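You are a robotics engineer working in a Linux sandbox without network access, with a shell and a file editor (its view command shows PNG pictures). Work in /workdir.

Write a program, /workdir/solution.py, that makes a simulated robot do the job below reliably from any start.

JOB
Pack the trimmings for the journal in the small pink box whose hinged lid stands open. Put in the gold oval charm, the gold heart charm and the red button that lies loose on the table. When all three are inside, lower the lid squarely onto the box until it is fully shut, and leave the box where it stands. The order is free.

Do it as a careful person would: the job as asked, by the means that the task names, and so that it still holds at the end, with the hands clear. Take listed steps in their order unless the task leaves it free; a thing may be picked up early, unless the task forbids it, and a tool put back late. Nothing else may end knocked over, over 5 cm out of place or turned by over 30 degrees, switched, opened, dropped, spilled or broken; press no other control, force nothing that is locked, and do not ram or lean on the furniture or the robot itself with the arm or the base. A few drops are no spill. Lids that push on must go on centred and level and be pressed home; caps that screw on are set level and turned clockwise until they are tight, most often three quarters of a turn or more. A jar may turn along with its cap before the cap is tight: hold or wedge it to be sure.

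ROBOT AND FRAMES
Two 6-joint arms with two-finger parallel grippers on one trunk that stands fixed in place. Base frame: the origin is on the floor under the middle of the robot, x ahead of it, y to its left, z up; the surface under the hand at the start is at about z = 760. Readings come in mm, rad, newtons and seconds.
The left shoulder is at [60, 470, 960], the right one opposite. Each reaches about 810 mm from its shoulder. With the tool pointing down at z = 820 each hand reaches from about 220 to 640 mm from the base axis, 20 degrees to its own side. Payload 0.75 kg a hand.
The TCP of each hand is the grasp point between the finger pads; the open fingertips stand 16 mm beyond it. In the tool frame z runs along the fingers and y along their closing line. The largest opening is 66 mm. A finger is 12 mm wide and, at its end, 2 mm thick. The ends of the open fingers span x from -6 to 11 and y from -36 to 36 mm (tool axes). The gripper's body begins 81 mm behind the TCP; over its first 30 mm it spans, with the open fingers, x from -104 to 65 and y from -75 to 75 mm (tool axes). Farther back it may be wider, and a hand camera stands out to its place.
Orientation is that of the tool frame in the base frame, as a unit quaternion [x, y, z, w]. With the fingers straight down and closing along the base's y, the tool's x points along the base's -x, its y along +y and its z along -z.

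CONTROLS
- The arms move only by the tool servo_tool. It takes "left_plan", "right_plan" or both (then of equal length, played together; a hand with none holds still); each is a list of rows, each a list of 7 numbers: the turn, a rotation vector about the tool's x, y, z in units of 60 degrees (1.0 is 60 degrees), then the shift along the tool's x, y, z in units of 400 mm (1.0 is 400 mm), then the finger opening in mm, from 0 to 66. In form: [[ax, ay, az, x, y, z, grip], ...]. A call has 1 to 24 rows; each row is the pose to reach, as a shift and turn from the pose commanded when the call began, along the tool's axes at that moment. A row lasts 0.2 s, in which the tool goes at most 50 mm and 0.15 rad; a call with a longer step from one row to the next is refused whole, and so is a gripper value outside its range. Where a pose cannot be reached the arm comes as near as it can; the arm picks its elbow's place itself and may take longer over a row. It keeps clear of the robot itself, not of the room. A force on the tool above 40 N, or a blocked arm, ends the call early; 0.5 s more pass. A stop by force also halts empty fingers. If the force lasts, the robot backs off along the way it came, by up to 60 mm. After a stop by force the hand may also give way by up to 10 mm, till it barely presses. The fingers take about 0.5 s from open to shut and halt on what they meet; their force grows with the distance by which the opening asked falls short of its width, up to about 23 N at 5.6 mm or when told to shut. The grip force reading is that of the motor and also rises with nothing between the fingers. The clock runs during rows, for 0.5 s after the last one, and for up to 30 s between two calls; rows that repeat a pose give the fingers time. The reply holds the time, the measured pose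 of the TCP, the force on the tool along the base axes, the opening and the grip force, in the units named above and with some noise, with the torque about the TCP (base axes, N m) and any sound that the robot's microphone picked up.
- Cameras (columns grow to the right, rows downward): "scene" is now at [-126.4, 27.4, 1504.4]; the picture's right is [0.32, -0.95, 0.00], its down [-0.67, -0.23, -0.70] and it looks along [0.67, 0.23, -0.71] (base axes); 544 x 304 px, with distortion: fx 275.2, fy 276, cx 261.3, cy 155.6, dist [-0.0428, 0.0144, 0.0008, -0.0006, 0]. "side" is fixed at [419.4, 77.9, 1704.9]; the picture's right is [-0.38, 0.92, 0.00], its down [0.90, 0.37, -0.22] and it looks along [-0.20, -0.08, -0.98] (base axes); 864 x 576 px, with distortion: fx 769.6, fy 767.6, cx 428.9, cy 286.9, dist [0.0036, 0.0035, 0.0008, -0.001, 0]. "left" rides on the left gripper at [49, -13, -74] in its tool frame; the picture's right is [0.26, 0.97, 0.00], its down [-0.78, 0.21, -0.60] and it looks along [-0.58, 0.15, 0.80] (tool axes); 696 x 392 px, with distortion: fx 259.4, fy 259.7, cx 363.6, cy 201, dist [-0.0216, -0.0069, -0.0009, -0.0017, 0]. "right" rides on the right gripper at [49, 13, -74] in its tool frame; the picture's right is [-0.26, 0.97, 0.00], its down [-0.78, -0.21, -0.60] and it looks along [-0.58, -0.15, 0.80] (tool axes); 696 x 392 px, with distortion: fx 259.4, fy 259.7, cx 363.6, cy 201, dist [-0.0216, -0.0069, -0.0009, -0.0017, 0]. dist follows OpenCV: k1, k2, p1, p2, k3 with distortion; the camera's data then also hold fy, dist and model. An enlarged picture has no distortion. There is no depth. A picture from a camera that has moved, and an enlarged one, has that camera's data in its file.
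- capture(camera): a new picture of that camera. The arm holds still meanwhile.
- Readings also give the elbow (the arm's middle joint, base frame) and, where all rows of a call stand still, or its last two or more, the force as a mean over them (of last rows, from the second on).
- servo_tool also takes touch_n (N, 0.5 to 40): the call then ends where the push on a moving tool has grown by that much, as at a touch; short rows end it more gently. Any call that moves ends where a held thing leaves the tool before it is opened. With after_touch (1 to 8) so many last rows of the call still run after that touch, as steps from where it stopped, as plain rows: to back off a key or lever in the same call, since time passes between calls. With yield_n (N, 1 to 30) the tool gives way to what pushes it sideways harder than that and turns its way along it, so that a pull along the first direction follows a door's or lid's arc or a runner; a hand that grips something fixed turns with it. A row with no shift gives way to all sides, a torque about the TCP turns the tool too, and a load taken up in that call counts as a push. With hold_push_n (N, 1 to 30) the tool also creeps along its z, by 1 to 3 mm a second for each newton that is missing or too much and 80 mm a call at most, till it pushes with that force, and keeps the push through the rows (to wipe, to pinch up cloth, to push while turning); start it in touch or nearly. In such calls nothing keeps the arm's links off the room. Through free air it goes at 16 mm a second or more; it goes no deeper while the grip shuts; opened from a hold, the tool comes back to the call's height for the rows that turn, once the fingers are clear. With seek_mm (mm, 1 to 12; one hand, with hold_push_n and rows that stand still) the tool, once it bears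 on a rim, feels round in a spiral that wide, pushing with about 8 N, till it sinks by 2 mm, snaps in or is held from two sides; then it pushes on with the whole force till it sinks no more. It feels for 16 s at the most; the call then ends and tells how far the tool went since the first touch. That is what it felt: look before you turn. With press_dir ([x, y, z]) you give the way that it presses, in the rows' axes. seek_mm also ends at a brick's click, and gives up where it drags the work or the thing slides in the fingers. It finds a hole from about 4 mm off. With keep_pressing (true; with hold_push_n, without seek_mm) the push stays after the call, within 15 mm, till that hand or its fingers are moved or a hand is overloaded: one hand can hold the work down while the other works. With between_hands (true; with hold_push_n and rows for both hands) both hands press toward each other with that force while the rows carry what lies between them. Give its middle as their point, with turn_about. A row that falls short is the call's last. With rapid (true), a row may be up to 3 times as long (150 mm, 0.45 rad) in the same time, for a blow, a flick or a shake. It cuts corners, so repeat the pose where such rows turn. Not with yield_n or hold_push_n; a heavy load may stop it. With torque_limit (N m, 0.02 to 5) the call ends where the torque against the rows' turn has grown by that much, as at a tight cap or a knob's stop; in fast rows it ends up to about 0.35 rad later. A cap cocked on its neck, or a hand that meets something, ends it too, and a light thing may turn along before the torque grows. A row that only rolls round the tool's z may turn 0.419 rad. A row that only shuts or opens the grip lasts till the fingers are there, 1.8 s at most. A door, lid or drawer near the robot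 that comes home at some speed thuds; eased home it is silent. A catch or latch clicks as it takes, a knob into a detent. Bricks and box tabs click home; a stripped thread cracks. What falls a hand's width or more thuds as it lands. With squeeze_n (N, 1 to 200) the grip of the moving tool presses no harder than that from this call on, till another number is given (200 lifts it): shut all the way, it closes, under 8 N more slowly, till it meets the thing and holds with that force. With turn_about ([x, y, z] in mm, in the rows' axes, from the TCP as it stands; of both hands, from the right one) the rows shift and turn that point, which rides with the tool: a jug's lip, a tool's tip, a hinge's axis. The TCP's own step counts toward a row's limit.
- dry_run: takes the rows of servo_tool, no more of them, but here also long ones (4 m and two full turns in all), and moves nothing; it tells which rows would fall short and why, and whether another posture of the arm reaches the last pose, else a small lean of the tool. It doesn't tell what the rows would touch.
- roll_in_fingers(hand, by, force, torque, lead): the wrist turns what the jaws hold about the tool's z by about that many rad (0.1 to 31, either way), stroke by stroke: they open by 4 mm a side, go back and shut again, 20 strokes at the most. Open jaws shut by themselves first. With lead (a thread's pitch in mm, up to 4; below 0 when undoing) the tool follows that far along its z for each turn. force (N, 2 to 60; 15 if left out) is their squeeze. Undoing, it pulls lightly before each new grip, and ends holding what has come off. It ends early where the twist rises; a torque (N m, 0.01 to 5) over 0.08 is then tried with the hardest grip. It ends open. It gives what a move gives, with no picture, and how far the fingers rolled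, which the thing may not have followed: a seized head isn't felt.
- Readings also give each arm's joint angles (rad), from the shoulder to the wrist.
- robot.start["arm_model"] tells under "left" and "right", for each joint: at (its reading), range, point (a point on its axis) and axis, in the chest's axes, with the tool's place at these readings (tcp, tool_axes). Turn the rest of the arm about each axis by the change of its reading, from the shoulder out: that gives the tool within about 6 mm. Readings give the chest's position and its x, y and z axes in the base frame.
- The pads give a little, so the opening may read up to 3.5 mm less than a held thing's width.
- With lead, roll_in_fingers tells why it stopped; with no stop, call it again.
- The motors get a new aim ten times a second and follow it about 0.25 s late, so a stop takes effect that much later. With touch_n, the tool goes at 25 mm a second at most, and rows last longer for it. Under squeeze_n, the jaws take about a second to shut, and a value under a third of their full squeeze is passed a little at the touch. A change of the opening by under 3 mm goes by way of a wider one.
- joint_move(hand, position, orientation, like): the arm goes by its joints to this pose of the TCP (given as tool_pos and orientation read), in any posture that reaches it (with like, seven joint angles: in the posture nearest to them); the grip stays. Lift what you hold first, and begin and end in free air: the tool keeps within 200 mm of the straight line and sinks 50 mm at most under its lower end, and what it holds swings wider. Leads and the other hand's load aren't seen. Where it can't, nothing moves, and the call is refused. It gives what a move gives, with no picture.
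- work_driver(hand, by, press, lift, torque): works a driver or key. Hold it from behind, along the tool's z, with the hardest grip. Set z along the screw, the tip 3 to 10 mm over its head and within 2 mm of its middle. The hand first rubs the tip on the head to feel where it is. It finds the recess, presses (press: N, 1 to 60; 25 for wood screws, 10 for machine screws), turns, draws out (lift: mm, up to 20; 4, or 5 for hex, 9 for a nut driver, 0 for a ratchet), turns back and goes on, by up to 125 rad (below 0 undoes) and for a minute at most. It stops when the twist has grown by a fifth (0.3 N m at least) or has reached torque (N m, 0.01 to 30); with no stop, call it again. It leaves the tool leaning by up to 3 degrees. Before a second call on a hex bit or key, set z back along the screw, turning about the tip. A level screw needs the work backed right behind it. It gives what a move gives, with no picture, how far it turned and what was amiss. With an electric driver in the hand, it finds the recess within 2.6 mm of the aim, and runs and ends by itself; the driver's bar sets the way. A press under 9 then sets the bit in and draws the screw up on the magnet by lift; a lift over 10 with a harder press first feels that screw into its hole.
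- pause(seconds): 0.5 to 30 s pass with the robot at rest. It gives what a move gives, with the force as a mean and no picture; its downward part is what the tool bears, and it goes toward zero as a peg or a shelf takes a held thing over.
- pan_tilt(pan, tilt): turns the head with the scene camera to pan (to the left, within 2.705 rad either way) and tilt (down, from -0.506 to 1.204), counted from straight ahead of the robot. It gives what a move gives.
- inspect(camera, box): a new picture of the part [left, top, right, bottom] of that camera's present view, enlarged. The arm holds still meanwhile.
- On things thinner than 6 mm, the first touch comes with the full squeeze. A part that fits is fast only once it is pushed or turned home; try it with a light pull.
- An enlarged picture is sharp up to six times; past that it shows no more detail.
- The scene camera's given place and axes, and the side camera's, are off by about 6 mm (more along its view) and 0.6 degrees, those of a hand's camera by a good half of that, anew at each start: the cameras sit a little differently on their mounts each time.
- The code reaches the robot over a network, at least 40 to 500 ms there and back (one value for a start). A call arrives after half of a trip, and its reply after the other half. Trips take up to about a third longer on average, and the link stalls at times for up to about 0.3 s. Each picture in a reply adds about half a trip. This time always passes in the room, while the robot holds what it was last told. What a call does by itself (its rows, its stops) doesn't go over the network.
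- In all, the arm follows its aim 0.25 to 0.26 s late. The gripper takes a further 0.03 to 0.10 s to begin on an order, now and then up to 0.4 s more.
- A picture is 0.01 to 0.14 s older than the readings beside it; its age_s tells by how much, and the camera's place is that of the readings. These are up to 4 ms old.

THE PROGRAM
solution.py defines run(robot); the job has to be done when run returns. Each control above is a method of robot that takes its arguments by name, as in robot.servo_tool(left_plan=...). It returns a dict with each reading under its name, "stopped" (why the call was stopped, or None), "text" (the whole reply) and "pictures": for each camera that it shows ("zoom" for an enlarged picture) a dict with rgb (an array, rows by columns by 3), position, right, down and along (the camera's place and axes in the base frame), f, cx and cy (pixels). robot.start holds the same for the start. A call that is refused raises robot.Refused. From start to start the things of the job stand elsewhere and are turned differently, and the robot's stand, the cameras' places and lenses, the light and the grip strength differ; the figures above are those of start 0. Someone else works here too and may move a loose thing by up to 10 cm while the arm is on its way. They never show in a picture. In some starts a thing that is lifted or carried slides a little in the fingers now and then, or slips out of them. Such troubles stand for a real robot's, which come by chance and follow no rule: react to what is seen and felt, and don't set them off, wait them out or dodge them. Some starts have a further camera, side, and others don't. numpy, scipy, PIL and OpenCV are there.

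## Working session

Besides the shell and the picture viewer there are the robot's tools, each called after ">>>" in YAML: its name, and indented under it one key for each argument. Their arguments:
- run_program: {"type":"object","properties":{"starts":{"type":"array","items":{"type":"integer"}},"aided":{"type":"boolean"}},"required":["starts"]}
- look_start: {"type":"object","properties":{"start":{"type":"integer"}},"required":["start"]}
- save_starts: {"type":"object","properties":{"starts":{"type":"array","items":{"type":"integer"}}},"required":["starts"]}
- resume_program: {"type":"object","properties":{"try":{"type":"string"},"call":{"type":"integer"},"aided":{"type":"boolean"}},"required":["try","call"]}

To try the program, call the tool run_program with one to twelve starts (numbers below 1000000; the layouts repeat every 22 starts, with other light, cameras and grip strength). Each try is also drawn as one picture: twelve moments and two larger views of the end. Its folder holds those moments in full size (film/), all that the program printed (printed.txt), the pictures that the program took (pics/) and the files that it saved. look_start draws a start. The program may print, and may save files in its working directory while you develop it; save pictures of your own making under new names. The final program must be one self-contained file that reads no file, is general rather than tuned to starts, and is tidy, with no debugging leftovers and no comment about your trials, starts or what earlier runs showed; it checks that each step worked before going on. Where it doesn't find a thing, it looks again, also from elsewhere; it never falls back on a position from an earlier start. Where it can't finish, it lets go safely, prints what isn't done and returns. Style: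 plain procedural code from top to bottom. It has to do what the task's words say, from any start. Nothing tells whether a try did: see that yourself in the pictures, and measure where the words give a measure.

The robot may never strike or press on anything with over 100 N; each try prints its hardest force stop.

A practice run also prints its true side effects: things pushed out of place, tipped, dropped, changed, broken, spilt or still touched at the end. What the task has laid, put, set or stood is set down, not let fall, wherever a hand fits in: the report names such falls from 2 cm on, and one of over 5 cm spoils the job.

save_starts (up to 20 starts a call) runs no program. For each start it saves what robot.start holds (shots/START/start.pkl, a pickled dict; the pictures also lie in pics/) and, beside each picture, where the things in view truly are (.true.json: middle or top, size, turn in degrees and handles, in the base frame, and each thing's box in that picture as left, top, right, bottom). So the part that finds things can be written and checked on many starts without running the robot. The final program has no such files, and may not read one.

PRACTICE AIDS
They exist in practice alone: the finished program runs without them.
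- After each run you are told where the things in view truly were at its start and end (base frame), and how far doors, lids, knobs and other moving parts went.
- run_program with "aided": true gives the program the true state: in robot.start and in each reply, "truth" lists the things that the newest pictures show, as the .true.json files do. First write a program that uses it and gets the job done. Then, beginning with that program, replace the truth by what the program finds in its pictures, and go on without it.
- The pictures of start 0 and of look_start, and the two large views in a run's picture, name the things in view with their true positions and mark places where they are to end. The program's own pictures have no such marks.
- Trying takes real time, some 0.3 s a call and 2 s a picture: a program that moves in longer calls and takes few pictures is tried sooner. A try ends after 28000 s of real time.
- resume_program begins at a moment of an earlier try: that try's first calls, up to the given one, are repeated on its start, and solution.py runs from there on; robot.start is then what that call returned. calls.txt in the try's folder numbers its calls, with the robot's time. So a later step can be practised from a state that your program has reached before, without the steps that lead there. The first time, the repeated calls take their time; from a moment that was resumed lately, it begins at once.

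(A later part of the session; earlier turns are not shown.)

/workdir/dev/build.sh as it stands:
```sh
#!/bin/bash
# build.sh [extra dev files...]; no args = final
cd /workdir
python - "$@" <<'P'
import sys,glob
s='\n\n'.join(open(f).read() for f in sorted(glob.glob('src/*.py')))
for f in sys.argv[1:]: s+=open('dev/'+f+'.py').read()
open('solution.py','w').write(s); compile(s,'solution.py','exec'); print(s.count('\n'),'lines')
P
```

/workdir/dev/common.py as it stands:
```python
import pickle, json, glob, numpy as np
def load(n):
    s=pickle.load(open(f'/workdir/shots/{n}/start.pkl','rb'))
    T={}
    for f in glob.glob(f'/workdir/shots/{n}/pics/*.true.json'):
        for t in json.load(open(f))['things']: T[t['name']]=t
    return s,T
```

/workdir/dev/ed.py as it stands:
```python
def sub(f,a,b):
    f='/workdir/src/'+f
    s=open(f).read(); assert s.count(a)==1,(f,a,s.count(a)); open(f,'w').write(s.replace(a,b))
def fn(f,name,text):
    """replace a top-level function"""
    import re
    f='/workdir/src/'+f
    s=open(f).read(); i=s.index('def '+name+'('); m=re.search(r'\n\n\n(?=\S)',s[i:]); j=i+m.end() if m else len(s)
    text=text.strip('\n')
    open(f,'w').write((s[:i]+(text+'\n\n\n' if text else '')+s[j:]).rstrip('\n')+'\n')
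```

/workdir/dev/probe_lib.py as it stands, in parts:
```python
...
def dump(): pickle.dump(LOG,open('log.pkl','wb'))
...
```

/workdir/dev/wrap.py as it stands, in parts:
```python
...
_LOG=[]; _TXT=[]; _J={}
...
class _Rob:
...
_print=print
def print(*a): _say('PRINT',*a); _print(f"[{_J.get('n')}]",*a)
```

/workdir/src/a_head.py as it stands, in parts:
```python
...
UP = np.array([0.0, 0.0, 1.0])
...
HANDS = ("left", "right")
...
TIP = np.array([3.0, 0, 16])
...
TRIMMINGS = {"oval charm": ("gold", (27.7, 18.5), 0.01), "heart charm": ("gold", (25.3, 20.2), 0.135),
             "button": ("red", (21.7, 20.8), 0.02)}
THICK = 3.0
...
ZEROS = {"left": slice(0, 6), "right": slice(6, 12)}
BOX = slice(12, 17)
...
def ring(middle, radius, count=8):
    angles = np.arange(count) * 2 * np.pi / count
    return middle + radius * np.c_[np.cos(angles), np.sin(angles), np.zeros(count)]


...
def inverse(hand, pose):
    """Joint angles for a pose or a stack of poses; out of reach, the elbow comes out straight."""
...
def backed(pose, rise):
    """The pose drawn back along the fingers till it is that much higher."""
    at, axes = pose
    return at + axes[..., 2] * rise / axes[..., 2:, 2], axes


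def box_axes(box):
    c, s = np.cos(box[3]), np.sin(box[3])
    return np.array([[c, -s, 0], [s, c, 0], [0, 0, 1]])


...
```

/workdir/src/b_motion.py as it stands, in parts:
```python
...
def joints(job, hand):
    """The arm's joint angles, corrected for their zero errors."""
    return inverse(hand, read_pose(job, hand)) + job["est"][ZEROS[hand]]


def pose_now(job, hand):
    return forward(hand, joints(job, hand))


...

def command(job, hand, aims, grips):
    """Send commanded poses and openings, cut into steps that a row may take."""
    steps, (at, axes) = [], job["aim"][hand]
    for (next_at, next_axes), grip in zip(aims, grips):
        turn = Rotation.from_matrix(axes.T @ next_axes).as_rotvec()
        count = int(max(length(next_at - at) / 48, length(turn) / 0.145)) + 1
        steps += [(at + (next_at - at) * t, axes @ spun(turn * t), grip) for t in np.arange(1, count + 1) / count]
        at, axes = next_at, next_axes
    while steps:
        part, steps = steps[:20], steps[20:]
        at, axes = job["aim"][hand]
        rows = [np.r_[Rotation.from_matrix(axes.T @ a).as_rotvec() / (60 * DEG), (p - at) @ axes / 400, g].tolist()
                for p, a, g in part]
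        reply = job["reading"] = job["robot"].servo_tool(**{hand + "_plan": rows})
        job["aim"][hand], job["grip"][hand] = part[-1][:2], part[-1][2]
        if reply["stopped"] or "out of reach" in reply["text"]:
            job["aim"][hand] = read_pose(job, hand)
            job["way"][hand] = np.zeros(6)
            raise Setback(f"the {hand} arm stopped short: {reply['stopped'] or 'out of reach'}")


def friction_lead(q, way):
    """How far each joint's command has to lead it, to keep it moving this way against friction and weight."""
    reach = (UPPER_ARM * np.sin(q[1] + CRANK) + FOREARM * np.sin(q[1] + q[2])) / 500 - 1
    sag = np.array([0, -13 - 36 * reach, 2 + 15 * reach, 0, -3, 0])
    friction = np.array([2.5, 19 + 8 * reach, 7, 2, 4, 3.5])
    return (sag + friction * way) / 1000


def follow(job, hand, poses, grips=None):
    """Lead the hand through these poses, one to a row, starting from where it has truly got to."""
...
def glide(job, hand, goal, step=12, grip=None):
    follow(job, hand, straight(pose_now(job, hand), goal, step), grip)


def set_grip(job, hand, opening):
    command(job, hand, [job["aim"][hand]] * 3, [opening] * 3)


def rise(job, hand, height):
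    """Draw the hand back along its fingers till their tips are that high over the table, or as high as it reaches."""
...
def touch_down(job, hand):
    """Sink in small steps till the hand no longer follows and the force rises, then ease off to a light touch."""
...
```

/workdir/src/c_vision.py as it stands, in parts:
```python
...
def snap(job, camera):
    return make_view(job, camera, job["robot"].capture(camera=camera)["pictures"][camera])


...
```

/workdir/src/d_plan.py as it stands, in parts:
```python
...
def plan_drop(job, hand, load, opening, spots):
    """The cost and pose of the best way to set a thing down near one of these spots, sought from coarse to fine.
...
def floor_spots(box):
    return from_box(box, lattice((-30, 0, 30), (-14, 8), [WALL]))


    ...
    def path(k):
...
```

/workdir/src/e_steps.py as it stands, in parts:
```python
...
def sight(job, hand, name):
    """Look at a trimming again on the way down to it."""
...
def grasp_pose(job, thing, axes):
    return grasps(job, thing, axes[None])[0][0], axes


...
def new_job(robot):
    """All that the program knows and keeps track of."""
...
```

```bash
cd /workdir && cat dev/lib.py; ls dev/*wrap*; cat dev/*wrap*.py; cat dev/moves.py; cat dev/t_plan.py; nproc
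```

```text
import sys,glob,pickle,json,time; sys.path.insert(0,'/workdir/dev')
from mont import grid,lab,save
from common import load
exec(''.join(open(f).read() for f in sorted(glob.glob('/workdir/src/*.py'))))
np.set_printoptions(suppress=True,linewidth=200,precision=2)
def tbox(T):
    B=T['box of brass charms'];return np.r_[B['centre'][:2],760,B['yaw']*DEG,T['lid of the box of brass charms']['now']*DEG]
def mkjob(s):
    return {'reading':s,'est':np.zeros(17),'cov':np.diag(np.r_[ZERO_SPREAD,ZERO_SPREAD,12,12,3,.03,.03])**2,'cast':{},'mount':{h:np.zeros(6) for h in HANDS},'gauged':{h:0 for h in HANDS},'things':{}}
dev/wrap.py


# ================= DEV WRAPPER
import pickle as _pk, traceback as _tb, sys as _sys, time as _time
_LOG=[]; _TXT=[]; _J={}
np.set_printoptions(suppress=True,linewidth=220,precision=1)
def _say(*a): _TXT.append(f"[{_J.get('n',0)}] "+' '.join(str(x) for x in a))
def _where(): return '>'.join(f.name for f in _tb.extract_stack() if f.name in globals() and not f.name.startswith('_') and f.name not in('run','work_on','command','follow','main'))
class _Rob:
    def __init__(s,r): s.r=r; s.start=r.start; s.Refused=r.Refused
    def __getattr__(s,k):
        def call(**kw):
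            r=getattr(s.r,k)(**kw); _J['n']=_J.get('n',0)+1; job=_J['job']
            if r.get('truth'): _J['T'].update({t['name']:t for t in r['truth']})
            _LOG.append((k,_where(),r,{'est':job['est'].copy(),'cov':job['cov'].copy(),'mount':dict(job['mount']),'aim':dict(job['aim']),'cast':dict(job['cast']),'things':dict(job['things']),'kw':kw,'n':_J['n']}))
            if r.get('stopped') or 'reach' in r['text'] or 'heard' in r: _say('TEXT',r.get('stopped'),r.get('heard'),r['text'][:120].split('\n')[0])
            return r
        return call
def _spy(name,after):
    f=globals()[name]
    def g(*a,**k):
        t=_time.time(); r=f(*a,**k); _J['dt']=_time.time()-t; after(r,*a,**k); return r
    globals()[name]=g
def _lean(a): return round(np.degrees(np.arccos(-a[2,2])))
def _a_follow(r,job,hand,poses,grips=None):
    p=pose_now(job,hand);R=job['reading']
    _say(_where(),hand[0],len(poses),'tip(box)',to_box(job['est'][BOX],tip_of(p)),'err',tip_of(p)-tip_of(poses[-1]),'dq',(joints(job,hand)-inverse(hand,poses[-1]))*1000,'F',R[hand+'_force'],'g',R[hand+'_grip_width'],'clr %.0f'%clearance(job['est'][BOX],p,gripper_points(round(R[hand+'_grip_width']))),('lid %s'%_J['T'].get('lid of the box of brass charms',{}).get('now')) if _J['T'] else '')
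def _a_small(r,job,hand,*a):
    p=pose_now(job,hand);R=job['reading']
    _say(_where(),hand[0],a,'tip(box)',to_box(job['est'][BOX],tip_of(p)),'F',R[hand+'_force'],'g',R[hand+'_grip_width'],R[hand+'_finger_force'])
_spy('follow',_a_follow);_spy('nudge',_a_small);_spy('set_grip',_a_small)
_spy('new_job',lambda r,*a:_J.update(job=r))
_spy('fit_box',lambda r,*a,**k:_J.update(share=r[2]))
_spy('gauge',lambda r,job,view,**k:_say('   gauge',k,r,'share',_J['share'] and round(_J['share'],2),job['est'][BOX]*[1,1,1,57.3,57.3],job['est'][ZEROS[view['camera']]]*57.3))
_spy('search_box',lambda r,*a:_say('   search_box %.2f'%r[0],r[1]*[1,1,1,57.3,57.3],'%.1fs'%_J['dt']))
_spy('spot_things',lambda r,job,view:_say('   seen',view['camera'],*[f"{n[:4]} {t['at'][:2]} {t['sizes']} m{t['misfit']:.1f};" for n,t in r.items()]))
_spy('plan_pick',lambda r,job,hand,*a:_say('   plan_pick',hand,'%.1f'%r[0],_lean(r[1]),r[2]) if 'relay' not in _where() else 0)
_spy('plan_drop',lambda r,job,hand,*a:_say('   plan_drop',hand,'%.1f'%r[0],_lean(r[1][1]),to_box(job['est'][BOX],tip_of(r[1])),'%.1fs'%_J['dt']))
_spy('plan_carry',lambda r,*a:_say('   plan_carry',len(r),'%.1fs'%_J['dt']))
_spy('plan_lid',lambda r,job,hand:_say('   plan_lid',hand,'%.1f'%r[0],r[1]*[57.3,57.3,57.3,57.3,1]))
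_run=run
def run(robot):
    _J['T']={t['name']:t for t in robot.start.get('truth') or []}
    _LOG.append(('start','',robot.start,{}))
    try: _run(_Rob(robot))
    finally:
        _pk.dump(_LOG,open('log.pkl','wb')); open('trace.txt','w').write('\n'.join(_TXT)+'\n')
_print=print
def print(*a): _say('PRINT',*a); _print(f"[{_J.get('n')}]",*a)
from lp import *
for d in sys.argv[1:]:
  L=getlog(d);last={};print(d)
  for n,(k,w,r,st) in enumerate(L):
    for t in r.get('truth') or []:
        if t['name'] in ['box of brass charms',*TRIMMINGS]:
            c=np.array(t['centre']);nm=t['name'][:4]
            if nm in last and length(c-last[nm])>1.5 and not('put_down' in w and nm!='box ' and c[2]>763) and 'pick_up>rise' not in w: print('  ',n,w,nm,last[nm],'->',c,t['yaw'],t['tilt'])
            if nm not in last or length(c-last[nm])>1.5: last[nm]=c
from lib import *
def fake(t):
    a=np.linspace(0,2*np.pi,60);o=np.c_[np.cos(a),np.sin(a)]*np.array(t['size'][:2])/2
    return {'at':np.array(t['centre']),'outline':o@turned('z',t['yaw']*DEG)[:2,:2].T}
def lean(a): return round(np.degrees(np.arccos(-a[2,2])))
if __name__=='__main__':
  for n in range(22):
    s,T=load(n);job=mkjob(s);job['est'][BOX]=box=tbox(T);job['packed']=set()
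    job['things']={k:fake(T[k]) for k in TRIMMINGS if k in T}
    o=f'{n:2d} '
    for h in HANDS:
        t0=time.time();P=[plan_pick(job,h,k) for k in job["things"].values()];t1=time.time()
        c,p=plan_drop(job,h,ring(TIP,14),32,floor_spots(box));t2=time.time()
        cl,g=plan_lid(job,h);t3=time.time()
        ck,_=plan_look(job,h,floor_spots(box))
        o+=f'{h[0]} pick '+' '.join(f'{p[0]:4.0f}/{lean(p[1]):2d}' for p in P)+f' drop {c:4.1f}/{lean(p[1]):2d} lid {cl:4.1f} {np.int32(np.round(g*[57.3,57.3,57.3,1]))} look {ck:3.1f} t {t1-t0:.1f} {t2-t1:.1f} {t3-t2:.1f} | '
    print(o,flush=True)
2
```

```bash
cd /workdir && cat runs/008_start14/printed.txt | head -40; python dev/moves.py 008_start14 008_start21; grep -n "set_grip\|plan_pick\|touch_down" runs/008_start21/trace.txt | cut -c1-200 | head -90
```

```text
[33] Setback: the fingers missed the oval charm
[53] Setback: the fingers missed the oval charm
[127] Setback: the fingers missed the oval charm
[243] Setback: there is no room to grasp the oval charm
[245] Setback: there is no room to grasp the oval charm
[254] Setback: there is no room to grasp the oval charm
[364] Setback: the oval charm is not to be seen
[479] Setback: there is no room to grasp the oval charm
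[567] Setback: there is no room to grasp the oval charm
[569] Not done: the oval charm is not in the box, the lid is not shut
008_start14
   33 pick_up>set_grip oval [350. 114. 761.] -> [342.  81. 761.] -14.0 0
   44 pick_up>glide box  [363.  23. 778.] -> [422.  39. 778.] 24.0 0
   53 pick_up>set_grip oval [342.  81. 761.] -> [341.  57. 761.] -35.0 0
   127 pick_up>set_grip oval [341.  57. 761.] -> [371.  64. 761.] -87.0 0
   127 pick_up>set_grip box  [422.  39. 778.] -> [430.  33. 778.] 31.0 0
   148 pick_up>set_grip hear [ 394. -170.  761.] -> [ 397. -167.  762.] -59.0 1
008_start21
   33 pick_up>set_grip oval [354. 112. 761.] -> [380. 131. 761.] -105.0 0
   85 pick_up>set_grip hear [ 399. -130.  761.] -> [ 426. -148.  761.] 30.0 0
   120 pick_up>set_grip hear [ 426. -148.  761.] -> [ 425. -147.  762.] 30.0 0
   129 put_down>set_grip hear [322.  -3. 765.] -> [322.  -3. 761.] 53.0 0
   154 pick_up>set_grip hear [322.  -3. 761.] -> [321.  -1. 762.] 56.0 1
   174 pick_up>glide butt [ 266. -104.  762.] -> [244. -28. 762.] 59.0 0
   350 shut_lid>lead_lid_down butt [448.  85. 769.] -> [446.  85. 769.] -74.0 0
   351 shut_lid>lead_lid_down box  [454.  82. 778.] -> [452.  82. 778.] 104.0 0
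   351 shut_lid>lead_lid_down hear [454.  51. 765.] -> [452.  51. 765.] 80.0 0
7:[5]    plan_pick left 11.4 25 46.0
8:[5]    plan_pick right 11.4 30 46.0
24:[16]    plan_pick left 12.3 30 47.0
36:[26] pick_up>touch_down l (array([-0. , -0. , -1.5]),) tip(box) [52.6 88.   4.6] F [-6.6, 10.6, 4.3] g 46.9 0.1
37:[27] pick_up>touch_down l (array([-0. , -0. , -1.5]),) tip(box) [52.3 88.2  3.7] F [-5.2, 8.4, 5.8] g 46.9 0.0
38:[28] pick_up>touch_down l (array([-0. , -0. , -1.5]),) tip(box) [52.  88.2  3.4] F [-5.5, 8.9, 8.0] g 47.4 0.8
39:[29] pick_up>touch_down l (array([-0. , -0. , -1.5]),) tip(box) [51.9 88.1  3.4] F [-6.9, 11.4, 10.7] g 47.8 1.4
40:[30] pick_up>touch_down l (array([0. , 0. , 3.2]),) tip(box) [51.8 88.1  3.4] F [-3.9, 5.4, 6.9] g 47.9 1.7
41:[31] pick_up>touch_down l (array([0., 0., 2.]),) tip(box) [52.  88.2  3.4] F [-5.1, 8.1, 3.4] g 47.4 0.6
48:[35]    plan_pick left 12.5 30 48.0
49:[35]    plan_pick right 13.1 35 46.0
53:[37]    plan_pick left 17.0 35 38.0
54:[37]    plan_pick right 106.3 40 43.0
58:[39]    plan_pick left 16.2 35 38.0
70:[48] pick_up>touch_down l (array([-0. , -0. , -1.5]),) tip(box) [65.7 59.7  4. ] F [-7.9, 8.5, 9.1] g 38.1 0.0
71:[49] pick_up>touch_down l (array([-0. , -0. , -1.5]),) tip(box) [65.1 59.3  4. ] F [-7.6, 6.5, 7.8] g 38.1 0.2
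72:[50] pick_up>touch_down l (array([-0. , -0. , -1.5]),) tip(box) [64.7 59.3  4.1] F [-8.6, 8.5, 11.7] g 38.2 0.6
73:[51] pick_up>touch_down l (array([0. , 0. , 3.6]),) tip(box) [64.7 59.4  4.1] F [-5.2, 5.5, 4.8] g 38.2 0.2
93:[67]    plan_pick left 8.8 30 43.0
94:[67]    plan_pick right 0.1 0 43.0
98:[69]    plan_pick left 9.2 30 42.0
110:[78] pick_up>touch_down l (array([-0. , -0. , -1.5]),) tip(box) [-191.9  102.9    3.9] F [-14.8, 26.8, 5.2] g 41.7 0.0
111:[79] pick_up>touch_down l (array([-0. , -0. , -1.5]),) tip(box) [-192.1  102.8    3.9] F [-5.6, 9.8, 6.6] g 41.7 0.0
112:[80] pick_up>touch_down l (array([-0. , -0. , -1.5]),) tip(box) [-192.2  102.7    3.9] F [-9.4, 17.7, 6.3] g 41.7 0.0
113:[81] pick_up>touch_down l (array([-0. , -0. , -1.5]),) tip(box) [-192.4  102.6    3.9] F [-11.6, 20.1, 9.4] g 41.7 0.1
114:[82] pick_up>touch_down l (array([0. , 0. , 2.8]),) tip(box) [-192.6  102.6    4. ] F [-13.8, 26.2, 5.7] g 41.7 0.1
115:[83] pick_up>touch_down l (array([0. , 0. , 1.6]),) tip(box) [-192.7  101.9    3.9] F [-14.4, 26.2, 3.9] g 41.7 0.4
122:[87]    plan_pick left 9.8 30 45.0
123:[87]    plan_pick right 0.0 0 42.0
127:[89]    plan_pick left 64.4 40 45.0
128:[89]    plan_pick right 0.3 0 42.0
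147:[105]    plan_pick right 0.2 0 41.0
159:[115] pick_up>touch_down r (array([-0. , -0. , -1.5]),) tip(box) [-215.4   82.4    1.1] F [-0.4, -0.4, 4.7] g 41.0 0.1
160:[116] pick_up>touch_down r (array([-0. , -0. , -1.5]),) tip(box) [-215.6   82.3    0.7] F [-1.2, 0.7, 8.8] g 41.0 0.1
161:[117] pick_up>touch_down r (array([0. , 0. , 2.6]),) tip(box) [-215.6   82.3    0.7] F [-1.0, -1.5, 5.6] g 41.0 0.1
162:[118] pick_up>touch_down r (array([0. , 0. , 1.5]),) tip(box) [-215.5   82.4    0.8] F [-1.2, -0.9, 4.0] g 41.0 0.0
182:[132]    plan_pick left 1.4 5 42.0
183:[132]    plan_pick right 0.8 5 42.0
189:[138]    plan_pick left 1.6 5 42.0
201:[147] pick_up>touch_down l (array([-0. , -0. , -1.5]),) tip(box) [-46.  147.8   1.6] F [-3.7, 8.8, 4.8] g 42.0 0.1
202:[148] pick_up>touch_down l (array([-0. , -0. , -1.5]),) tip(box) [-46.1 147.9   1.6] F [-6.7, 11.5, 6.0] g 41.8 0.0
203:[149] pick_up>touch_down l (array([-0. , -0. , -1.5]),) tip(box) [-46.2 147.5   1.4] F [-7.9, 11.3, 8.2] g 41.7 0.0
204:[150] pick_up>touch_down l (array([-0. , -0. , -1.5]),) tip(box) [-46.3 147.5   1.4] F [-8.1, 12.2, 10.5] g 41.3 0.0
205:[151] pick_up>touch_down l (array([0. , 0. , 3.2]),) tip(box) [-46.3 147.5   1.5] F [-9.0, 13.6, 6.6] g 41.5 0.1
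206:[152] pick_up>touch_down l (array([0. , 0. , 1.9]),) tip(box) [-46.1 147.4   1.5] F [-7.4, 11.3, 5.0] g 41.8 0.1
226:[167]    plan_pick left 4.7 15 41.0
227:[167]    plan_pick right 0.2 0 39.0
231:[169]    plan_pick left 4.0 15 41.0
248:[189]    plan_pick left 1.0 0 41.0
249:[189]    plan_pick right 0.4 0 41.0
253:[192]    plan_pick left 1.6 5 41.0
273:[213]    plan_pick left 3.9 0 41.0
274:[213]    plan_pick right 0.4 0 41.0
278:[216]    plan_pick left 4.4 5 41.0
298:[237]    plan_pick left 6.7 0 41.0
299:[237]    plan_pick right 0.4 0 41.0
303:[240]    plan_pick left 5.6 15 41.0
315:[249] pick_up>touch_down l (array([-0. , -0. , -1.5]),) tip(box) [-56.4 233.8   2.2] F [1.7, 1.5, 6.6] g 40.8 0.1
316:[250] pick_up>touch_down l (array([-0. , -0. , -1.5]),) tip(box) [-56.6 233.8   2.2] F [4.5, -7.9, 9.2] g 40.5 0.1
317:[251] pick_up>touch_down l (array([0. , 0. , 2.7]),) tip(box) [-56.6 233.8   2.2] F [3.1, -3.8, 6.0] g 40.5 0.0
318:[252] pick_up>touch_down l (array([0. , 0. , 1.7]),) tip(box) [-56.6 233.8   2.2] F [3.5, -5.3, 3.8] g 40.5 0.0
424:[361] shut_lid>press_lid>touch_down l (array([-0. , -0. , -1.5]),) tip(box) [ -2.6 -20.4  48.3] F [-21.0, 11.1, 3.3] g 3.6 0.1
425:[362] shut_lid>press_lid>touch_down l (array([-0. , -0. , -1.5]),) tip(box) [ -2.9 -20.4  46.6] F [-17.0, 10.1, 4.5] g 3.6 0.0
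426:[363] shut_lid>press_lid>touch_down l (array([-0. , -0. , -1.5]),) tip(box) [ -3.6 -21.4  46.1] F [-4.1, 3.1, 5.2] g 3.6 0.0
427:[364] shut_lid>press_lid>touch_down l (array([-0. , -0. , -1.5]),) tip(box) [ -3.6 -21.2  45.1] F [-10.5, 6.2, 4.2] g 3.6 0.1
428:[365] shut_lid>press_lid>touch_down l (array([-0. , -0. , -1.5]),) tip(box) [ -3.7 -21.3  44.8] F [-6.8, 4.0, 5.3] g 3.6 0.0
429:[366] shut_lid>press_lid>touch_down l (array([-0. , -0. , -1.5]),) tip(box) [ -3.7 -21.4  44.6] F [-9.9, 5.4, 6.4] g 3.2 0.0
430:[367] shut_lid>press_lid>touch_down l (array([-0. , -0. , -1.5]),) tip(box) [ -3.8 -21.5  44.7] F [-11.2, 7.0, 6.2] g 3.2 0.1
431:[368] shut_lid>press_lid>touch_down l (array([-0. , -0. , -1.5]),) tip(box) [ -4.9 -22.   44.6] F [-1.1, 0.3, 8.2] g 3.1 0.1
432:[369] shut_lid>press_lid>touch_down l (array([-0. , -0. , -1.5]),) tip(box) [ -4.9 -22.2  44.3] F [-7.7, 5.7, 9.9] g 2.7 0.0
433:[370] shut_lid>press_lid>touch_down l (array([0., 0., 3.]),) tip(box) [ -5.  -22.3  44.3] F [2.9, -1.2, 8.1] g 2.9 0.1
434:[371] shut_lid>press_lid>touch_down l (array([0. , 0. , 2.4]),) tip(box) [ -5.  -22.3  44.3] F [-0.8, 0.1, 5.7] g 2.9 0.0
435:[372] shut_lid>press_lid>touch_down l (array([0. , 0. , 1.6]),) tip(box) [ -5.  -22.2  44.4] F [-0.2, 0.2, 5.6] g 3.1 0.1
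```

```bash
cd /workdir && python - <<'E'
import json,glob
f=sorted(glob.glob('shots/14/pics/*.true.json'))
print(f)
for t in json.load(open(f[-1])) if isinstance(json.load(open(f[-1])),list) else json.load(open(f[-1])).get('things'): print(t)
E
```

```text
['shots/14/pics/000_left.true.json', 'shots/14/pics/000_right.true.json', 'shots/14/pics/000_scene.true.json', 'shots/14/pics/000_side.true.json']
{'name': 'oval charm', 'centre': [350.0, 114.0, 761.0], 'size': [18.0, 28.0, 3.0], 'yaw': 61.0, 'tilt': 0, 'foot_top_z': [760.0, 763.0], 'box': [370, 264, 382, 280]}
{'name': 'box of brass charms', 'centre': [363.0, 23.0, 778.0], 'size': [120.0, 85.0, 36.0], 'yaw': 15.0, 'tilt': 0, 'foot_top_z': [760.0, 796.0], 'box': [409, 231, 495, 343]}
{'name': 'heart charm', 'centre': [394.0, -170.0, 761.0], 'size': [26.0, 23.0, 3.0], 'yaw': -55.0, 'tilt': 0, 'foot_top_z': [760.0, 763.0], 'box': [600, 322, 621, 342]}
{'name': 'button', 'centre': [379.0, -53.0, 762.0], 'size': [22.0, 21.0, 4.0], 'yaw': 53.0, 'tilt': 0, 'foot_top_z': [760.0, 764.0], 'box': [507, 297, 524, 314]}
{'name': 'lid of the box of brass charms', 'centre': [347.0, 81.0, 842.0], 'moves': 'turns', 'axis': [-0.97, -0.26, 0.0], 'pivot': [351.0, 66.0, 796.0], 'now': 105.0, 'shut_open': [0.0, 105.0], 'box': [377, 208, 423, 322]}
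{'name': 'square acrylic block', 'centre': [552.0, -171.0, 770.0], 'size': [102.0, 102.0, 10.0], 'yaw': -77.0, 'tilt': 0, 'foot_top_z': [765.0, 775.0]}
{'name': 'long lettering stamp', 'centre': [552.0, -171.0, 764.0], 'size': [88.0, 15.0, 3.0], 'yaw': 103.0, 'tilt': 180, 'foot_top_z': [762.0, 765.0]}
{'name': 'pink ledger card', 'centre': [615.0, 33.0, 763.0], 'size': [166.0, 103.0, 0.0], 'yaw': -82.0, 'tilt': 0, 'foot_top_z': [763.0, 763.0], 'box': [451, 80, 593, 175]}
{'name': 'scrap paper sheet', 'centre': [655.0, 72.0, 763.0], 'corners': [[789.0, -74.0, 763.0], [746.0, 249.0, 763.0], [522.0, 219.0, 763.0], [565.0, -104.0, 763.0]], 'top_z': 764.0, 'own_corners': [[522.0, 219.0, 763.0], [565.0, -104.0, 763.0], [789.0, -74.0, 763.0], [746.0, 249.0, 763.0]], 'lies_open': 1.0, 'box': [393, 1, 642, 186]}
{'name': 'ink pad lid', 'centre': [614.0, -278.0, 766.0], 'size': [92.0, 69.0, 13.0], 'yaw': -4.0, 'tilt': 0, 'foot_top_z': [760.0, 773.0], 'box': [732, 173, 791, 248]}
{'name': 'black ink pad', 'centre': [659.0, -159.0, 771.0], 'size': [92.0, 69.0, 17.0], 'yaw': -74.0, 'tilt': 0, 'foot_top_z': [762.0, 779.0], 'box': [638, 125, 709, 159]}
```

```bash
cd /workdir && sed -n 28,36p runs/008_start14/calls.txt | cut -c1-220; sed -n 28,36p runs/008_start21/calls.txt | cut -c1-220; cat > solution.py <<'E'
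import numpy as np
def run(robot):
    h='left'
    def show(tag,r):
        T={t['name']:t for t in r.get('truth') or []}
        print(tag,r['t'],r[h+'_tool_pos'],r[h+'_force'],r[h+'_grip_width'],r[h+'_finger_force'],r['stopped'],[(n[:4],T[n]['centre'],T[n]['tilt']) for n in ('oval charm','heart charm') if n in T])
    r=robot.servo_tool(**{h+'_plan':[[0,0,0,0,0,0,0]]*3},squeeze_n=5); show('close',r)
    r=robot.servo_tool(**{h+'_plan':[[0,0,0,0,0,0,0]]*3}); show('wait',r)
    r=robot.servo_tool(**{h+'_plan':[[0,0,0,0,0,-k*10/400,0] for k in (1,2,3,4,5,5)]}); show('lift',r)
    r=robot.capture(camera=h)
E
```

```text
28 64.2 s servo_tool
29 65.4 s servo_tool
30 66.5 s servo_tool
31 67.7 s servo_tool
32 67.9 s capture
33 69.5 s servo_tool
34 71.1 s servo_tool
35 74.7 s servo_tool
36 80.0 s servo_tool
28 56.9 s servo_tool
29 57.9 s servo_tool
30 58.8 s servo_tool
31 59.9 s servo_tool
32 60.1 s capture
33 61.9 s servo_tool
34 63.3 s servo_tool
35 66.7 s servo_tool
36 73.6 s servo_tool
```

>>> resume_program:
  try: "008_start14"
  call: 32
  aided: true

```text
start 14: the program ran to its end; ended at 74 s after 4 calls; force stops 0; side effects: none; picture: runs/009_start14/film.png
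truly, at the start (base frame, mm): oval charm middle [350.0, 114.0, 761.0], turned 61.0 degrees; box of brass charms middle [363.0, 23.0, 778.0], turned 15.0 degrees; heart charm middle [394.0, -170.0, 761.0], turned -55.0 degrees; button middle [379.0, -53.0, 762.0], turned 53.0 degrees; lid of the box of brass charms middle [347.0, 81.0, 842.0], turned to 105.0 degrees (shut 0.0, open 105.0); square acrylic block middle [552.0, -171.0, 770.0], turned -77.0 degrees; long lettering stamp middle [552.0, -171.0, 764.0], turned 103.0 degrees; pink ledger card middle [615.0, 33.0, 763.0], turned -82.0 degrees; scrap paper sheet middle [655.0, 72.0, 763.0], its own corners [[522.0, 219.0, 763.0], [565.0, -104.0, 763.0], [789.0, -74.0, 763.0], [746.0, 249.0, 763.0]], 100% lying open; ink pad lid middle [614.0, -278.0, 766.0], turned -4.0 degrees; black ink pad middle [659.0, -159.0, 771.0], turned -74.0 degrees
truly, at the end (base frame, mm): oval charm middle [352.0, 112.0, 761.0], turned 51.0 degrees; box of brass charms middle [363.0, 23.0, 778.0], turned 15.0 degrees; heart charm middle [394.0, -170.0, 761.0], turned -55.0 degrees; button middle [379.0, -53.0, 762.0], turned 53.0 degrees; lid of the box of brass charms middle [347.0, 81.0, 842.0], turned to 105.0 degrees (shut 0.0, open 105.0); pink ledger card middle [615.0, 33.0, 763.0], turned -82.0 degrees; scrap paper sheet middle [655.0, 72.0, 763.0], its own corners [[522.0, 219.0, 763.0], [565.0, -104.0, 763.0], [789.0, -74.0, 763.0], [746.0, 249.0, 763.0]], 100% lying open; square acrylic block middle [552.0, -171.0, 770.0], turned -77.0 degrees; long lettering stamp middle [552.0, -171.0, 764.0], turned 103.0 degrees; white tag middle [540.0, -610.0, 760.0], turned -96.0 degrees; craft mat middle [748.0, 66.0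, 761.0], turned -90.0 degrees; black ink pad middle [659.0, -159.0, 771.0], turned -74.0 degrees; 11 Janvier 1896 date stamp middle [744.0, 284.0, 769.0], turned -80.0 degrees; heat tool switch middle [660.0, -621.0, 820.0], slid to 0.0 (shut 0.0, open 12.0); ink pad lid middle [614.0, -278.0, 766.0], turned -4.0 degrees; heat tool middle [660.0, -608.0, 788.0], turned -90.0 degrees
truly, parts that move: lid of the box of brass charms turns from 0 (shut) to 105 (open) degrees: 105 at the start, 105 to 105 on the way, 105 at the end; heat tool switch slides from 0 (shut) to 12 (open) mm: 0 at the start, 0 to 0 on the way, 0 at the end
close 70.9 [360.9, 121.5, 783.8] [-2.9, 3.3, 3.8] 23.5 5.2 None [('oval', [352.0, 111.0, 761.0], 0), ('hear', [394.0, -170.0, 761.0], 0)]
wait 72.3 [361.0, 121.4, 783.8] [-2.6, 1.7, 3.7] 23.5 6.1 None [('oval', [352.0, 111.0, 761.0], 0), ('hear', [394.0, -170.0, 761.0], 0)]
lift 73.6 [358.1, 131.0, 789.5] [-7.3, 8.6, 6.4] 13.6 0.1 stopped in row 4 (left hand): the held thing left the tool; the commanded pose is now the measured one [('oval', [352.0, 112.0, 761.0], 0), ('hear', [394.0, -170.0, 761.0], 0)]
```

```bash
cd /workdir && python - <<'E'
s=open('dev/wrap.py').read()
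s=s.replace("'kw':kw,'n':_J['n']}","'kw':kw,'n':_J['n'],'more':_cp.deepcopy({k:v for k,v in job.items() if k not in ('robot','reading','lens','est','cov','mount','aim','cast','things')})}").replace("import pickle as _pk,","import copy as _cp, pickle as _pk,")
open('dev/wrap.py','w').write(s)
E
cat > dev/res.py <<'E'


def _restore(robot,run_name,n):
    L=_pk.load(open(f'/workdir/runs/{run_name}/log.pkl','rb'))
    rob=_Rob(robot); rob.start=L[0][2]
    _J['T']={t['name']:t for t in robot.start.get('truth') or []}
    _LOG.append(('start','',L[0][2],{}))
    job=new_job(rob); st=L[n+1][3]
    job.update({k:st[k] for k in ('est','cov','mount','aim','cast','things')})
    job['reading']=[x[2] for x in L[:n+1] if 'left_tool_pos' in x[2]][-1]
    if 'more' in st:
        job.update(st['more']); job['way']=L[n][3]['more']['way']
    else:
        for h in HANDS:
            q=joints(job,h); d=inverse(h,job['aim'][h])+job['est'][ZEROS[h]]-q-friction_lead(q,np.zeros(6))
            job['way'][h]=np.sign(d); job['grip'][h]=round(job['reading'][h+'_grip_width'])
        job['access']={h:plan_drop(dict(job,things={}),h,ring(TIP,14),32,floor_spots(job['est'][BOX]))[0] for h in HANDS}
    return job
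def _truth(tag):
    _print(tag,[(n[:4],t['centre'],t.get('yaw'),t.get('tilt'),t.get('now')) for n,t in _J['T'].items() if n in TRIMMINGS or 'box of' in n])
def run(robot):
    try: _test(_restore(robot,*_FROM))
    except Setback as e: print('SETBACK',e)
    finally:
        _pk.dump(_LOG,open('log.pkl','wb')); open('trace.txt','w').write('\n'.join(_TXT)+'\n')
E
python - <<'E'
import sys; sys.path.insert(0,'/workdir/dev')
from ed import *
sub('b_motion.py','def command(job, hand, aims, grips):','def command(job, hand, aims, grips, **options):')
sub('b_motion.py','servo_tool(**{hand + "_plan": rows})','servo_tool(**{hand + "_plan": rows}, **options)')
E
cat > dev/x.py <<'E'
_FROM=('008_start14',32)
def _test(job):
    h='left'
    command(job,h,[job['aim'][h]]*3,[0]*3,squeeze_n=6); _truth('closed'); print(job['reading'][h+'_grip_width'])
    rise(job,h,18); _truth('up'); print(job['reading'][h+'_grip_width'])
    snap(job,h)
    rise(job,h,60); _truth('up'); print(job['reading'][h+'_grip_width'])
    job['robot'].pause(seconds=20); _truth('wait')
    snap(job,h)
E
dev/build.sh wrap res x
```

```text
1368 lines
```

>>> resume_program:
  try: "008_start14"
  call: 32
  aided: true

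```text
start 14: the program ran to its end; ended at 76 s after 2 calls; force stops 0; side effects: none; picture: runs/010_start14/film.png
truly, at the start (base frame, mm): oval charm middle [350.0, 114.0, 761.0], turned 61.0 degrees; box of brass charms middle [363.0, 23.0, 778.0], turned 15.0 degrees; heart charm middle [394.0, -170.0, 761.0], turned -55.0 degrees; button middle [379.0, -53.0, 762.0], turned 53.0 degrees; lid of the box of brass charms middle [347.0, 81.0, 842.0], turned to 105.0 degrees (shut 0.0, open 105.0); square acrylic block middle [552.0, -171.0, 770.0], turned -77.0 degrees; long lettering stamp middle [552.0, -171.0, 764.0], turned 103.0 degrees; pink ledger card middle [615.0, 33.0, 763.0], turned -82.0 degrees; scrap paper sheet middle [655.0, 72.0, 763.0], its own corners [[522.0, 219.0, 763.0], [565.0, -104.0, 763.0], [789.0, -74.0, 763.0], [746.0, 249.0, 763.0]], 100% lying open; ink pad lid middle [614.0, -278.0, 766.0], turned -4.0 degrees; black ink pad middle [659.0, -159.0, 771.0], turned -74.0 degrees
truly, at the end (base frame, mm): oval charm middle [353.0, 112.0, 761.0], turned 46.0 degrees; box of brass charms middle [363.0, 23.0, 778.0], turned 15.0 degrees; heart charm middle [394.0, -170.0, 761.0], turned -55.0 degrees; button middle [379.0, -53.0, 762.0], turned 53.0 degrees; lid of the box of brass charms middle [347.0, 81.0, 842.0], turned to 105.0 degrees (shut 0.0, open 105.0); pink ledger card middle [615.0, 33.0, 763.0], turned -82.0 degrees; scrap paper sheet middle [655.0, 72.0, 763.0], its own corners [[522.0, 219.0, 763.0], [565.0, -104.0, 763.0], [789.0, -74.0, 763.0], [746.0, 249.0, 763.0]], 100% lying open; square acrylic block middle [552.0, -171.0, 770.0], turned -77.0 degrees; long lettering stamp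 middle [552.0, -171.0, 764.0], turned 103.0 degrees; white tag middle [540.0, -610.0, 760.0], turned -96.0 degrees; craft mat middle [748.0, 66.0, 761.0], turned -90.0 degrees; black ink pad middle [659.0, -159.0, 771.0], turned -74.0 degrees; 11 Janvier 1896 date stamp middle [744.0, 284.0, 769.0], turned -80.0 degrees; heat tool switch middle [660.0, -621.0, 820.0], slid to 0.0 (shut 0.0, open 12.0); ink pad lid middle [614.0, -278.0, 766.0], turned -4.0 degrees; heat tool middle [660.0, -608.0, 788.0], turned -90.0 degrees
truly, parts that move: lid of the box of brass charms turns from 0 (shut) to 105 (open) degrees: 105 at the start, 105 to 105 on the way, 105 at the end; heat tool switch slides from 0 (shut) to 12 (open) mm: 0 at the start, 0 to 0 on the way, 0 at the end
closed [('oval', [352.0, 112.0, 761.0], 52.0, 0, None), ('box ', [363.0, 23.0, 778.0], 15.0, 0, None), ('hear', [394.0, -170.0, 761.0], -55.0, 0, None), ('butt', [379.0, -53.0, 762.0], 53.0, 0, None), ('lid ', [347.0, 81.0, 842.0], None, None, 105.0)]
[1] 23.8
[2] SETBACK the left arm stopped short: stopped in row 4 (left hand): the held thing left the tool; the commanded pose is now the measured one
```

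```bash
cd /workdir && cat > dev/x.py <<'E'
_FROM=('008_start14',32)
def _test(job):
    h='left';name='oval charm'
    axes=pose_now(job,h)[1]
    thing=job['things'][name]
    rise(job,h,20)
    thing=sight(job,h,name)
    set_grip(job,h,5)
    top=grasp_pose(job,thing,axes)[0]+THICK*UP
    for z in (8,3): glide(job,h,backed((top,axes),z),8)
    touch_down(job,h); snap(job,h); _truth('down')
    d=box_axes(job['est'][BOX])[:,1]
    p=pose_now(job,h)[0]
    for k in range(1,4):
        follow(job,h,[(p+d*(20*(k-1)+5*j)-3*UP,axes) for j in range(1,5)]); _truth('drag'); print(job['reading'][h+'_force'])
    snap(job,h)
    rise(job,h,60); _truth('up')
E
dev/build.sh wrap res x
```

```text
1376 lines
```

>>> resume_program:
  try: "008_start14"
  call: 32
  aided: true

```text
start 14: the program ran to its end; ended at 94 s after 18 calls; force stops 0; side effects: none; picture: runs/011_start14/film.png
truly, at the start (base frame, mm): oval charm middle [350.0, 114.0, 761.0], turned 61.0 degrees; box of brass charms middle [363.0, 23.0, 778.0], turned 15.0 degrees; heart charm middle [394.0, -170.0, 761.0], turned -55.0 degrees; button middle [379.0, -53.0, 762.0], turned 53.0 degrees; lid of the box of brass charms middle [347.0, 81.0, 842.0], turned to 105.0 degrees (shut 0.0, open 105.0); square acrylic block middle [552.0, -171.0, 770.0], turned -77.0 degrees; long lettering stamp middle [552.0, -171.0, 764.0], turned 103.0 degrees; pink ledger card middle [615.0, 33.0, 763.0], turned -82.0 degrees; scrap paper sheet middle [655.0, 72.0, 763.0], its own corners [[522.0, 219.0, 763.0], [565.0, -104.0, 763.0], [789.0, -74.0, 763.0], [746.0, 249.0, 763.0]], 100% lying open; ink pad lid middle [614.0, -278.0, 766.0], turned -4.0 degrees; black ink pad middle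 [659.0, -159.0, 771.0], turned -74.0 degrees
truly, at the end (base frame, mm): oval charm middle [337.0, 171.0, 761.0], turned 62.0 degrees; box of brass charms middle [363.0, 23.0, 778.0], turned 15.0 degrees; heart charm middle [394.0, -170.0, 761.0], turned -55.0 degrees; button middle [379.0, -53.0, 762.0], turned 53.0 degrees; lid of the box of brass charms middle [347.0, 81.0, 842.0], turned to 105.0 degrees (shut 0.0, open 105.0); pink ledger card middle [615.0, 33.0, 763.0], turned -82.0 degrees; scrap paper sheet middle [655.0, 72.0, 763.0], its own corners [[522.0, 219.0, 763.0], [565.0, -104.0, 763.0], [789.0, -74.0, 763.0], [746.0, 249.0, 763.0]], 100% lying open; white tag middle [540.0, -610.0, 760.0], turned -96.0 degrees; 11 Janvier 1896 date stamp middle [744.0, 284.0, 769.0], turned -80.0 degrees; heat tool switch middle [660.0, -621.0, 820.0], slid to 0.0 (shut 0.0, open 12.0); craft mat middle [748.0, 66.0, 761.0], turned -90.0 degrees; square acrylic block middle [552.0, -171.0, 770.0], turned -77.0 degrees; long lettering stamp middle [552.0, -171.0, 764.0], turned 103.0 degrees; ink pad lid middle [614.0, -278.0, 766.0], turned -4.0 degrees; heat tool middle [660.0, -608.0, 788.0], turned -90.0 degrees; heat tool cord middle [462.0, -796.0, 765.0]
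truly, parts that move: lid of the box of brass charms turns from 0 (shut) to 105 (open) degrees: 105 at the start, 105 to 105 on the way, 105 at the end; heat tool switch slides from 0 (shut) to 12 (open) mm: 0 at the start, 0 to 0 on the way, 0 at the end
down [('oval', [351.0, 113.0, 761.0], 61.0, 0, None), ('box ', [363.0, 23.0, 778.0], 15.0, 0, None), ('hear', [394.0, -170.0, 761.0], -55.0, 0, None), ('butt', [379.0, -53.0, 762.0], 53.0, 0, None), ('lid ', [347.0, 81.0, 842.0], None, None, 105.0)]
drag [('oval', [347.0, 129.0, 761.0], 61.0, 0, None), ('box ', [363.0, 23.0, 778.0], 15.0, 0, None), ('hear', [394.0, -170.0, 761.0], -55.0, 0, None), ('butt', [379.0, -53.0, 762.0], 53.0, 0, None), ('lid ', [347.0, 81.0, 842.0], None, None, 105.0)]
[13] [11.1, -8.9, -5.3]
drag [('oval', [343.0, 147.0, 761.0], 61.0, 0, None), ('box ', [363.0, 23.0, 778.0], 15.0, 0, None), ('hear', [394.0, -170.0, 761.0], -55.0, 0, None), ('butt', [379.0, -53.0, 762.0], 53.0, 0, None), ('lid ', [347.0, 81.0, 842.0], None, None, 105.0)]
[14] [9.5, -8.8, -3.1]
drag [('oval', [338.0, 168.0, 761.0], 62.0, 0, None), ('box ', [363.0, 23.0, 778.0], 15.0, 0, None), ('hear', [394.0, -170.0, 761.0], -55.0, 0, None), ('butt', [379.0, -53.0, 762.0], 53.0, 0, None), ('lid ', [347.0, 81.0, 842.0], None, None, 105.0)]
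[15] [9.5, -8.4, -1.3]
up [('oval', [337.0, 171.0, 761.0], 62.0, 0, None), ('box ', [363.0, 23.0, 778.0], 15.0, 0, None), ('hear', [394.0, -170.0, 761.0], -55.0, 0, None), ('butt', [379.0, -53.0, 762.0], 53.0, 0, None), ('lid ', [347.0, 81.0, 842.0], None, None, 105.0)]
```

```bash
cd /workdir && cut -c1-200 runs/011_start14/trace.txt
```

```text
[0]    plan_drop left 5.5 27 [23.  -5.7 12.1] 1.7s
[0]    plan_drop right 1.6 15 [-0.8  5.1  7.5] 1.0s
[1] rise>glide l 2 tip(box) [17.4 97.1 19.9] err [ 1.5 -1.4 -0.1] dq [ 0.8  4.9 -9.8 -6.4  3.5  8.3] F [9.5, -8.5, -10.7] g 46.1 clr 13 lid 105.0
[2]    gauge {} None share None [369.7  31.  761.1  16.2 105.5] [ 0.2  0.2 -0.3 -4.   0.7  0.3]
[2]    seen left oval [355.7 123.9] [27.4 19.4] m0.2;
[3]  l (5,) tip(box) [16.9 98.3 20.2] F [11.4, -8.5, -7.9] g 6.1 0.1
[4] glide l 2 tip(box) [13.9 91.5 15.3] err [ 1.8 -1.5  2.1] dq [-0.3 -1.8 -4.6  2.   0.3 -5.6] F [-8.5, 8.2, 5.0] g 6.1 clr 9 lid 105.0
[5] glide l 1 tip(box) [11.8 90.1  9.6] err [ 0.8 -0.5  1.3] dq [ 0.8 -3.4  0.5  0.3 -3.3  2.1] F [-7.4, 6.3, 5.0] g 6.1 clr 8 lid 105.0
[6] touch_down l (array([-0. , -0. , -1.5]),) tip(box) [11.  90.2  8. ] F [-6.7, 6.3, 6.7] g 6.1 0.0
[7] touch_down l (array([-0. , -0. , -1.5]),) tip(box) [10.6 90.2  6.2] F [-7.1, 6.6, 6.5] g 6.1 0.1
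[8] touch_down l (array([-0. , -0. , -1.5]),) tip(box) [10.8 89.4  5.9] F [-4.6, 4.4, 7.1] g 6.1 0.0
[9] touch_down l (array([-0. , -0. , -1.5]),) tip(box) [10.8 89.   5.9] F [-7.4, 7.7, 8.8] g 6.1 0.1
[10] touch_down l (array([0. , 0. , 2.6]),) tip(box) [11.  88.9  5.9] F [-6.7, 5.9, 6.5] g 6.1 0.1
[11] touch_down l (array([0. , 0. , 1.8]),) tip(box) [11.1 88.9  5.8] F [-5.9, 3.4, 3.0] g 6.1 0.0
[13]  l 4 tip(box) [ 11.5 106.4   6.1] err [ 1.1 -2.3  3.2] dq [ 2.5 -5.  -4.8 -2.1  2.4  6.5] F [11.1, -8.9, -5.3] g 5.8 clr 22 lid 105.0
[13] PRINT [11.1, -8.9, -5.3]
[14]  l 4 tip(box) [ 11.6 126.1   5.8] err [ 1.2 -2.6  3. ] dq [ 1.5 -3.6 -4.9  4.9  3.5 -8.9] F [9.5, -8.8, -3.1] g 5.8 clr 25 lid 105.0
[14] PRINT [9.5, -8.8, -3.1]
[15]  l 4 tip(box) [ 12.  148.2   5.8] err [ 1.  -0.5  3. ] dq [-0.6 -8.4  2.   2.6 -0.5 -1. ] F [9.5, -8.4, -1.3] g 6.1 clr 25 lid 105.0
[15] PRINT [9.5, -8.4, -1.3]
[17] rise>glide l 5 tip(box) [ 22.7 181.7  51.6] err [-4.1  3.8 -8.4] dq [-4.5 17.  10.3  4.5 -2.5 -1.5] F [7.6, -6.3, -8.4] g 6.1 clr 71 lid 105.0
[18] rise>glide l 1 tip(box) [ 25.2 176.7  60.6] err [-0.4 -0.2  0.6] dq [-1.1 -0.4 -0.6  2.4  4.7 -0.1] F [0.8, 0.7, -9.6] g 6.1 clr 80 lid 105.0
```

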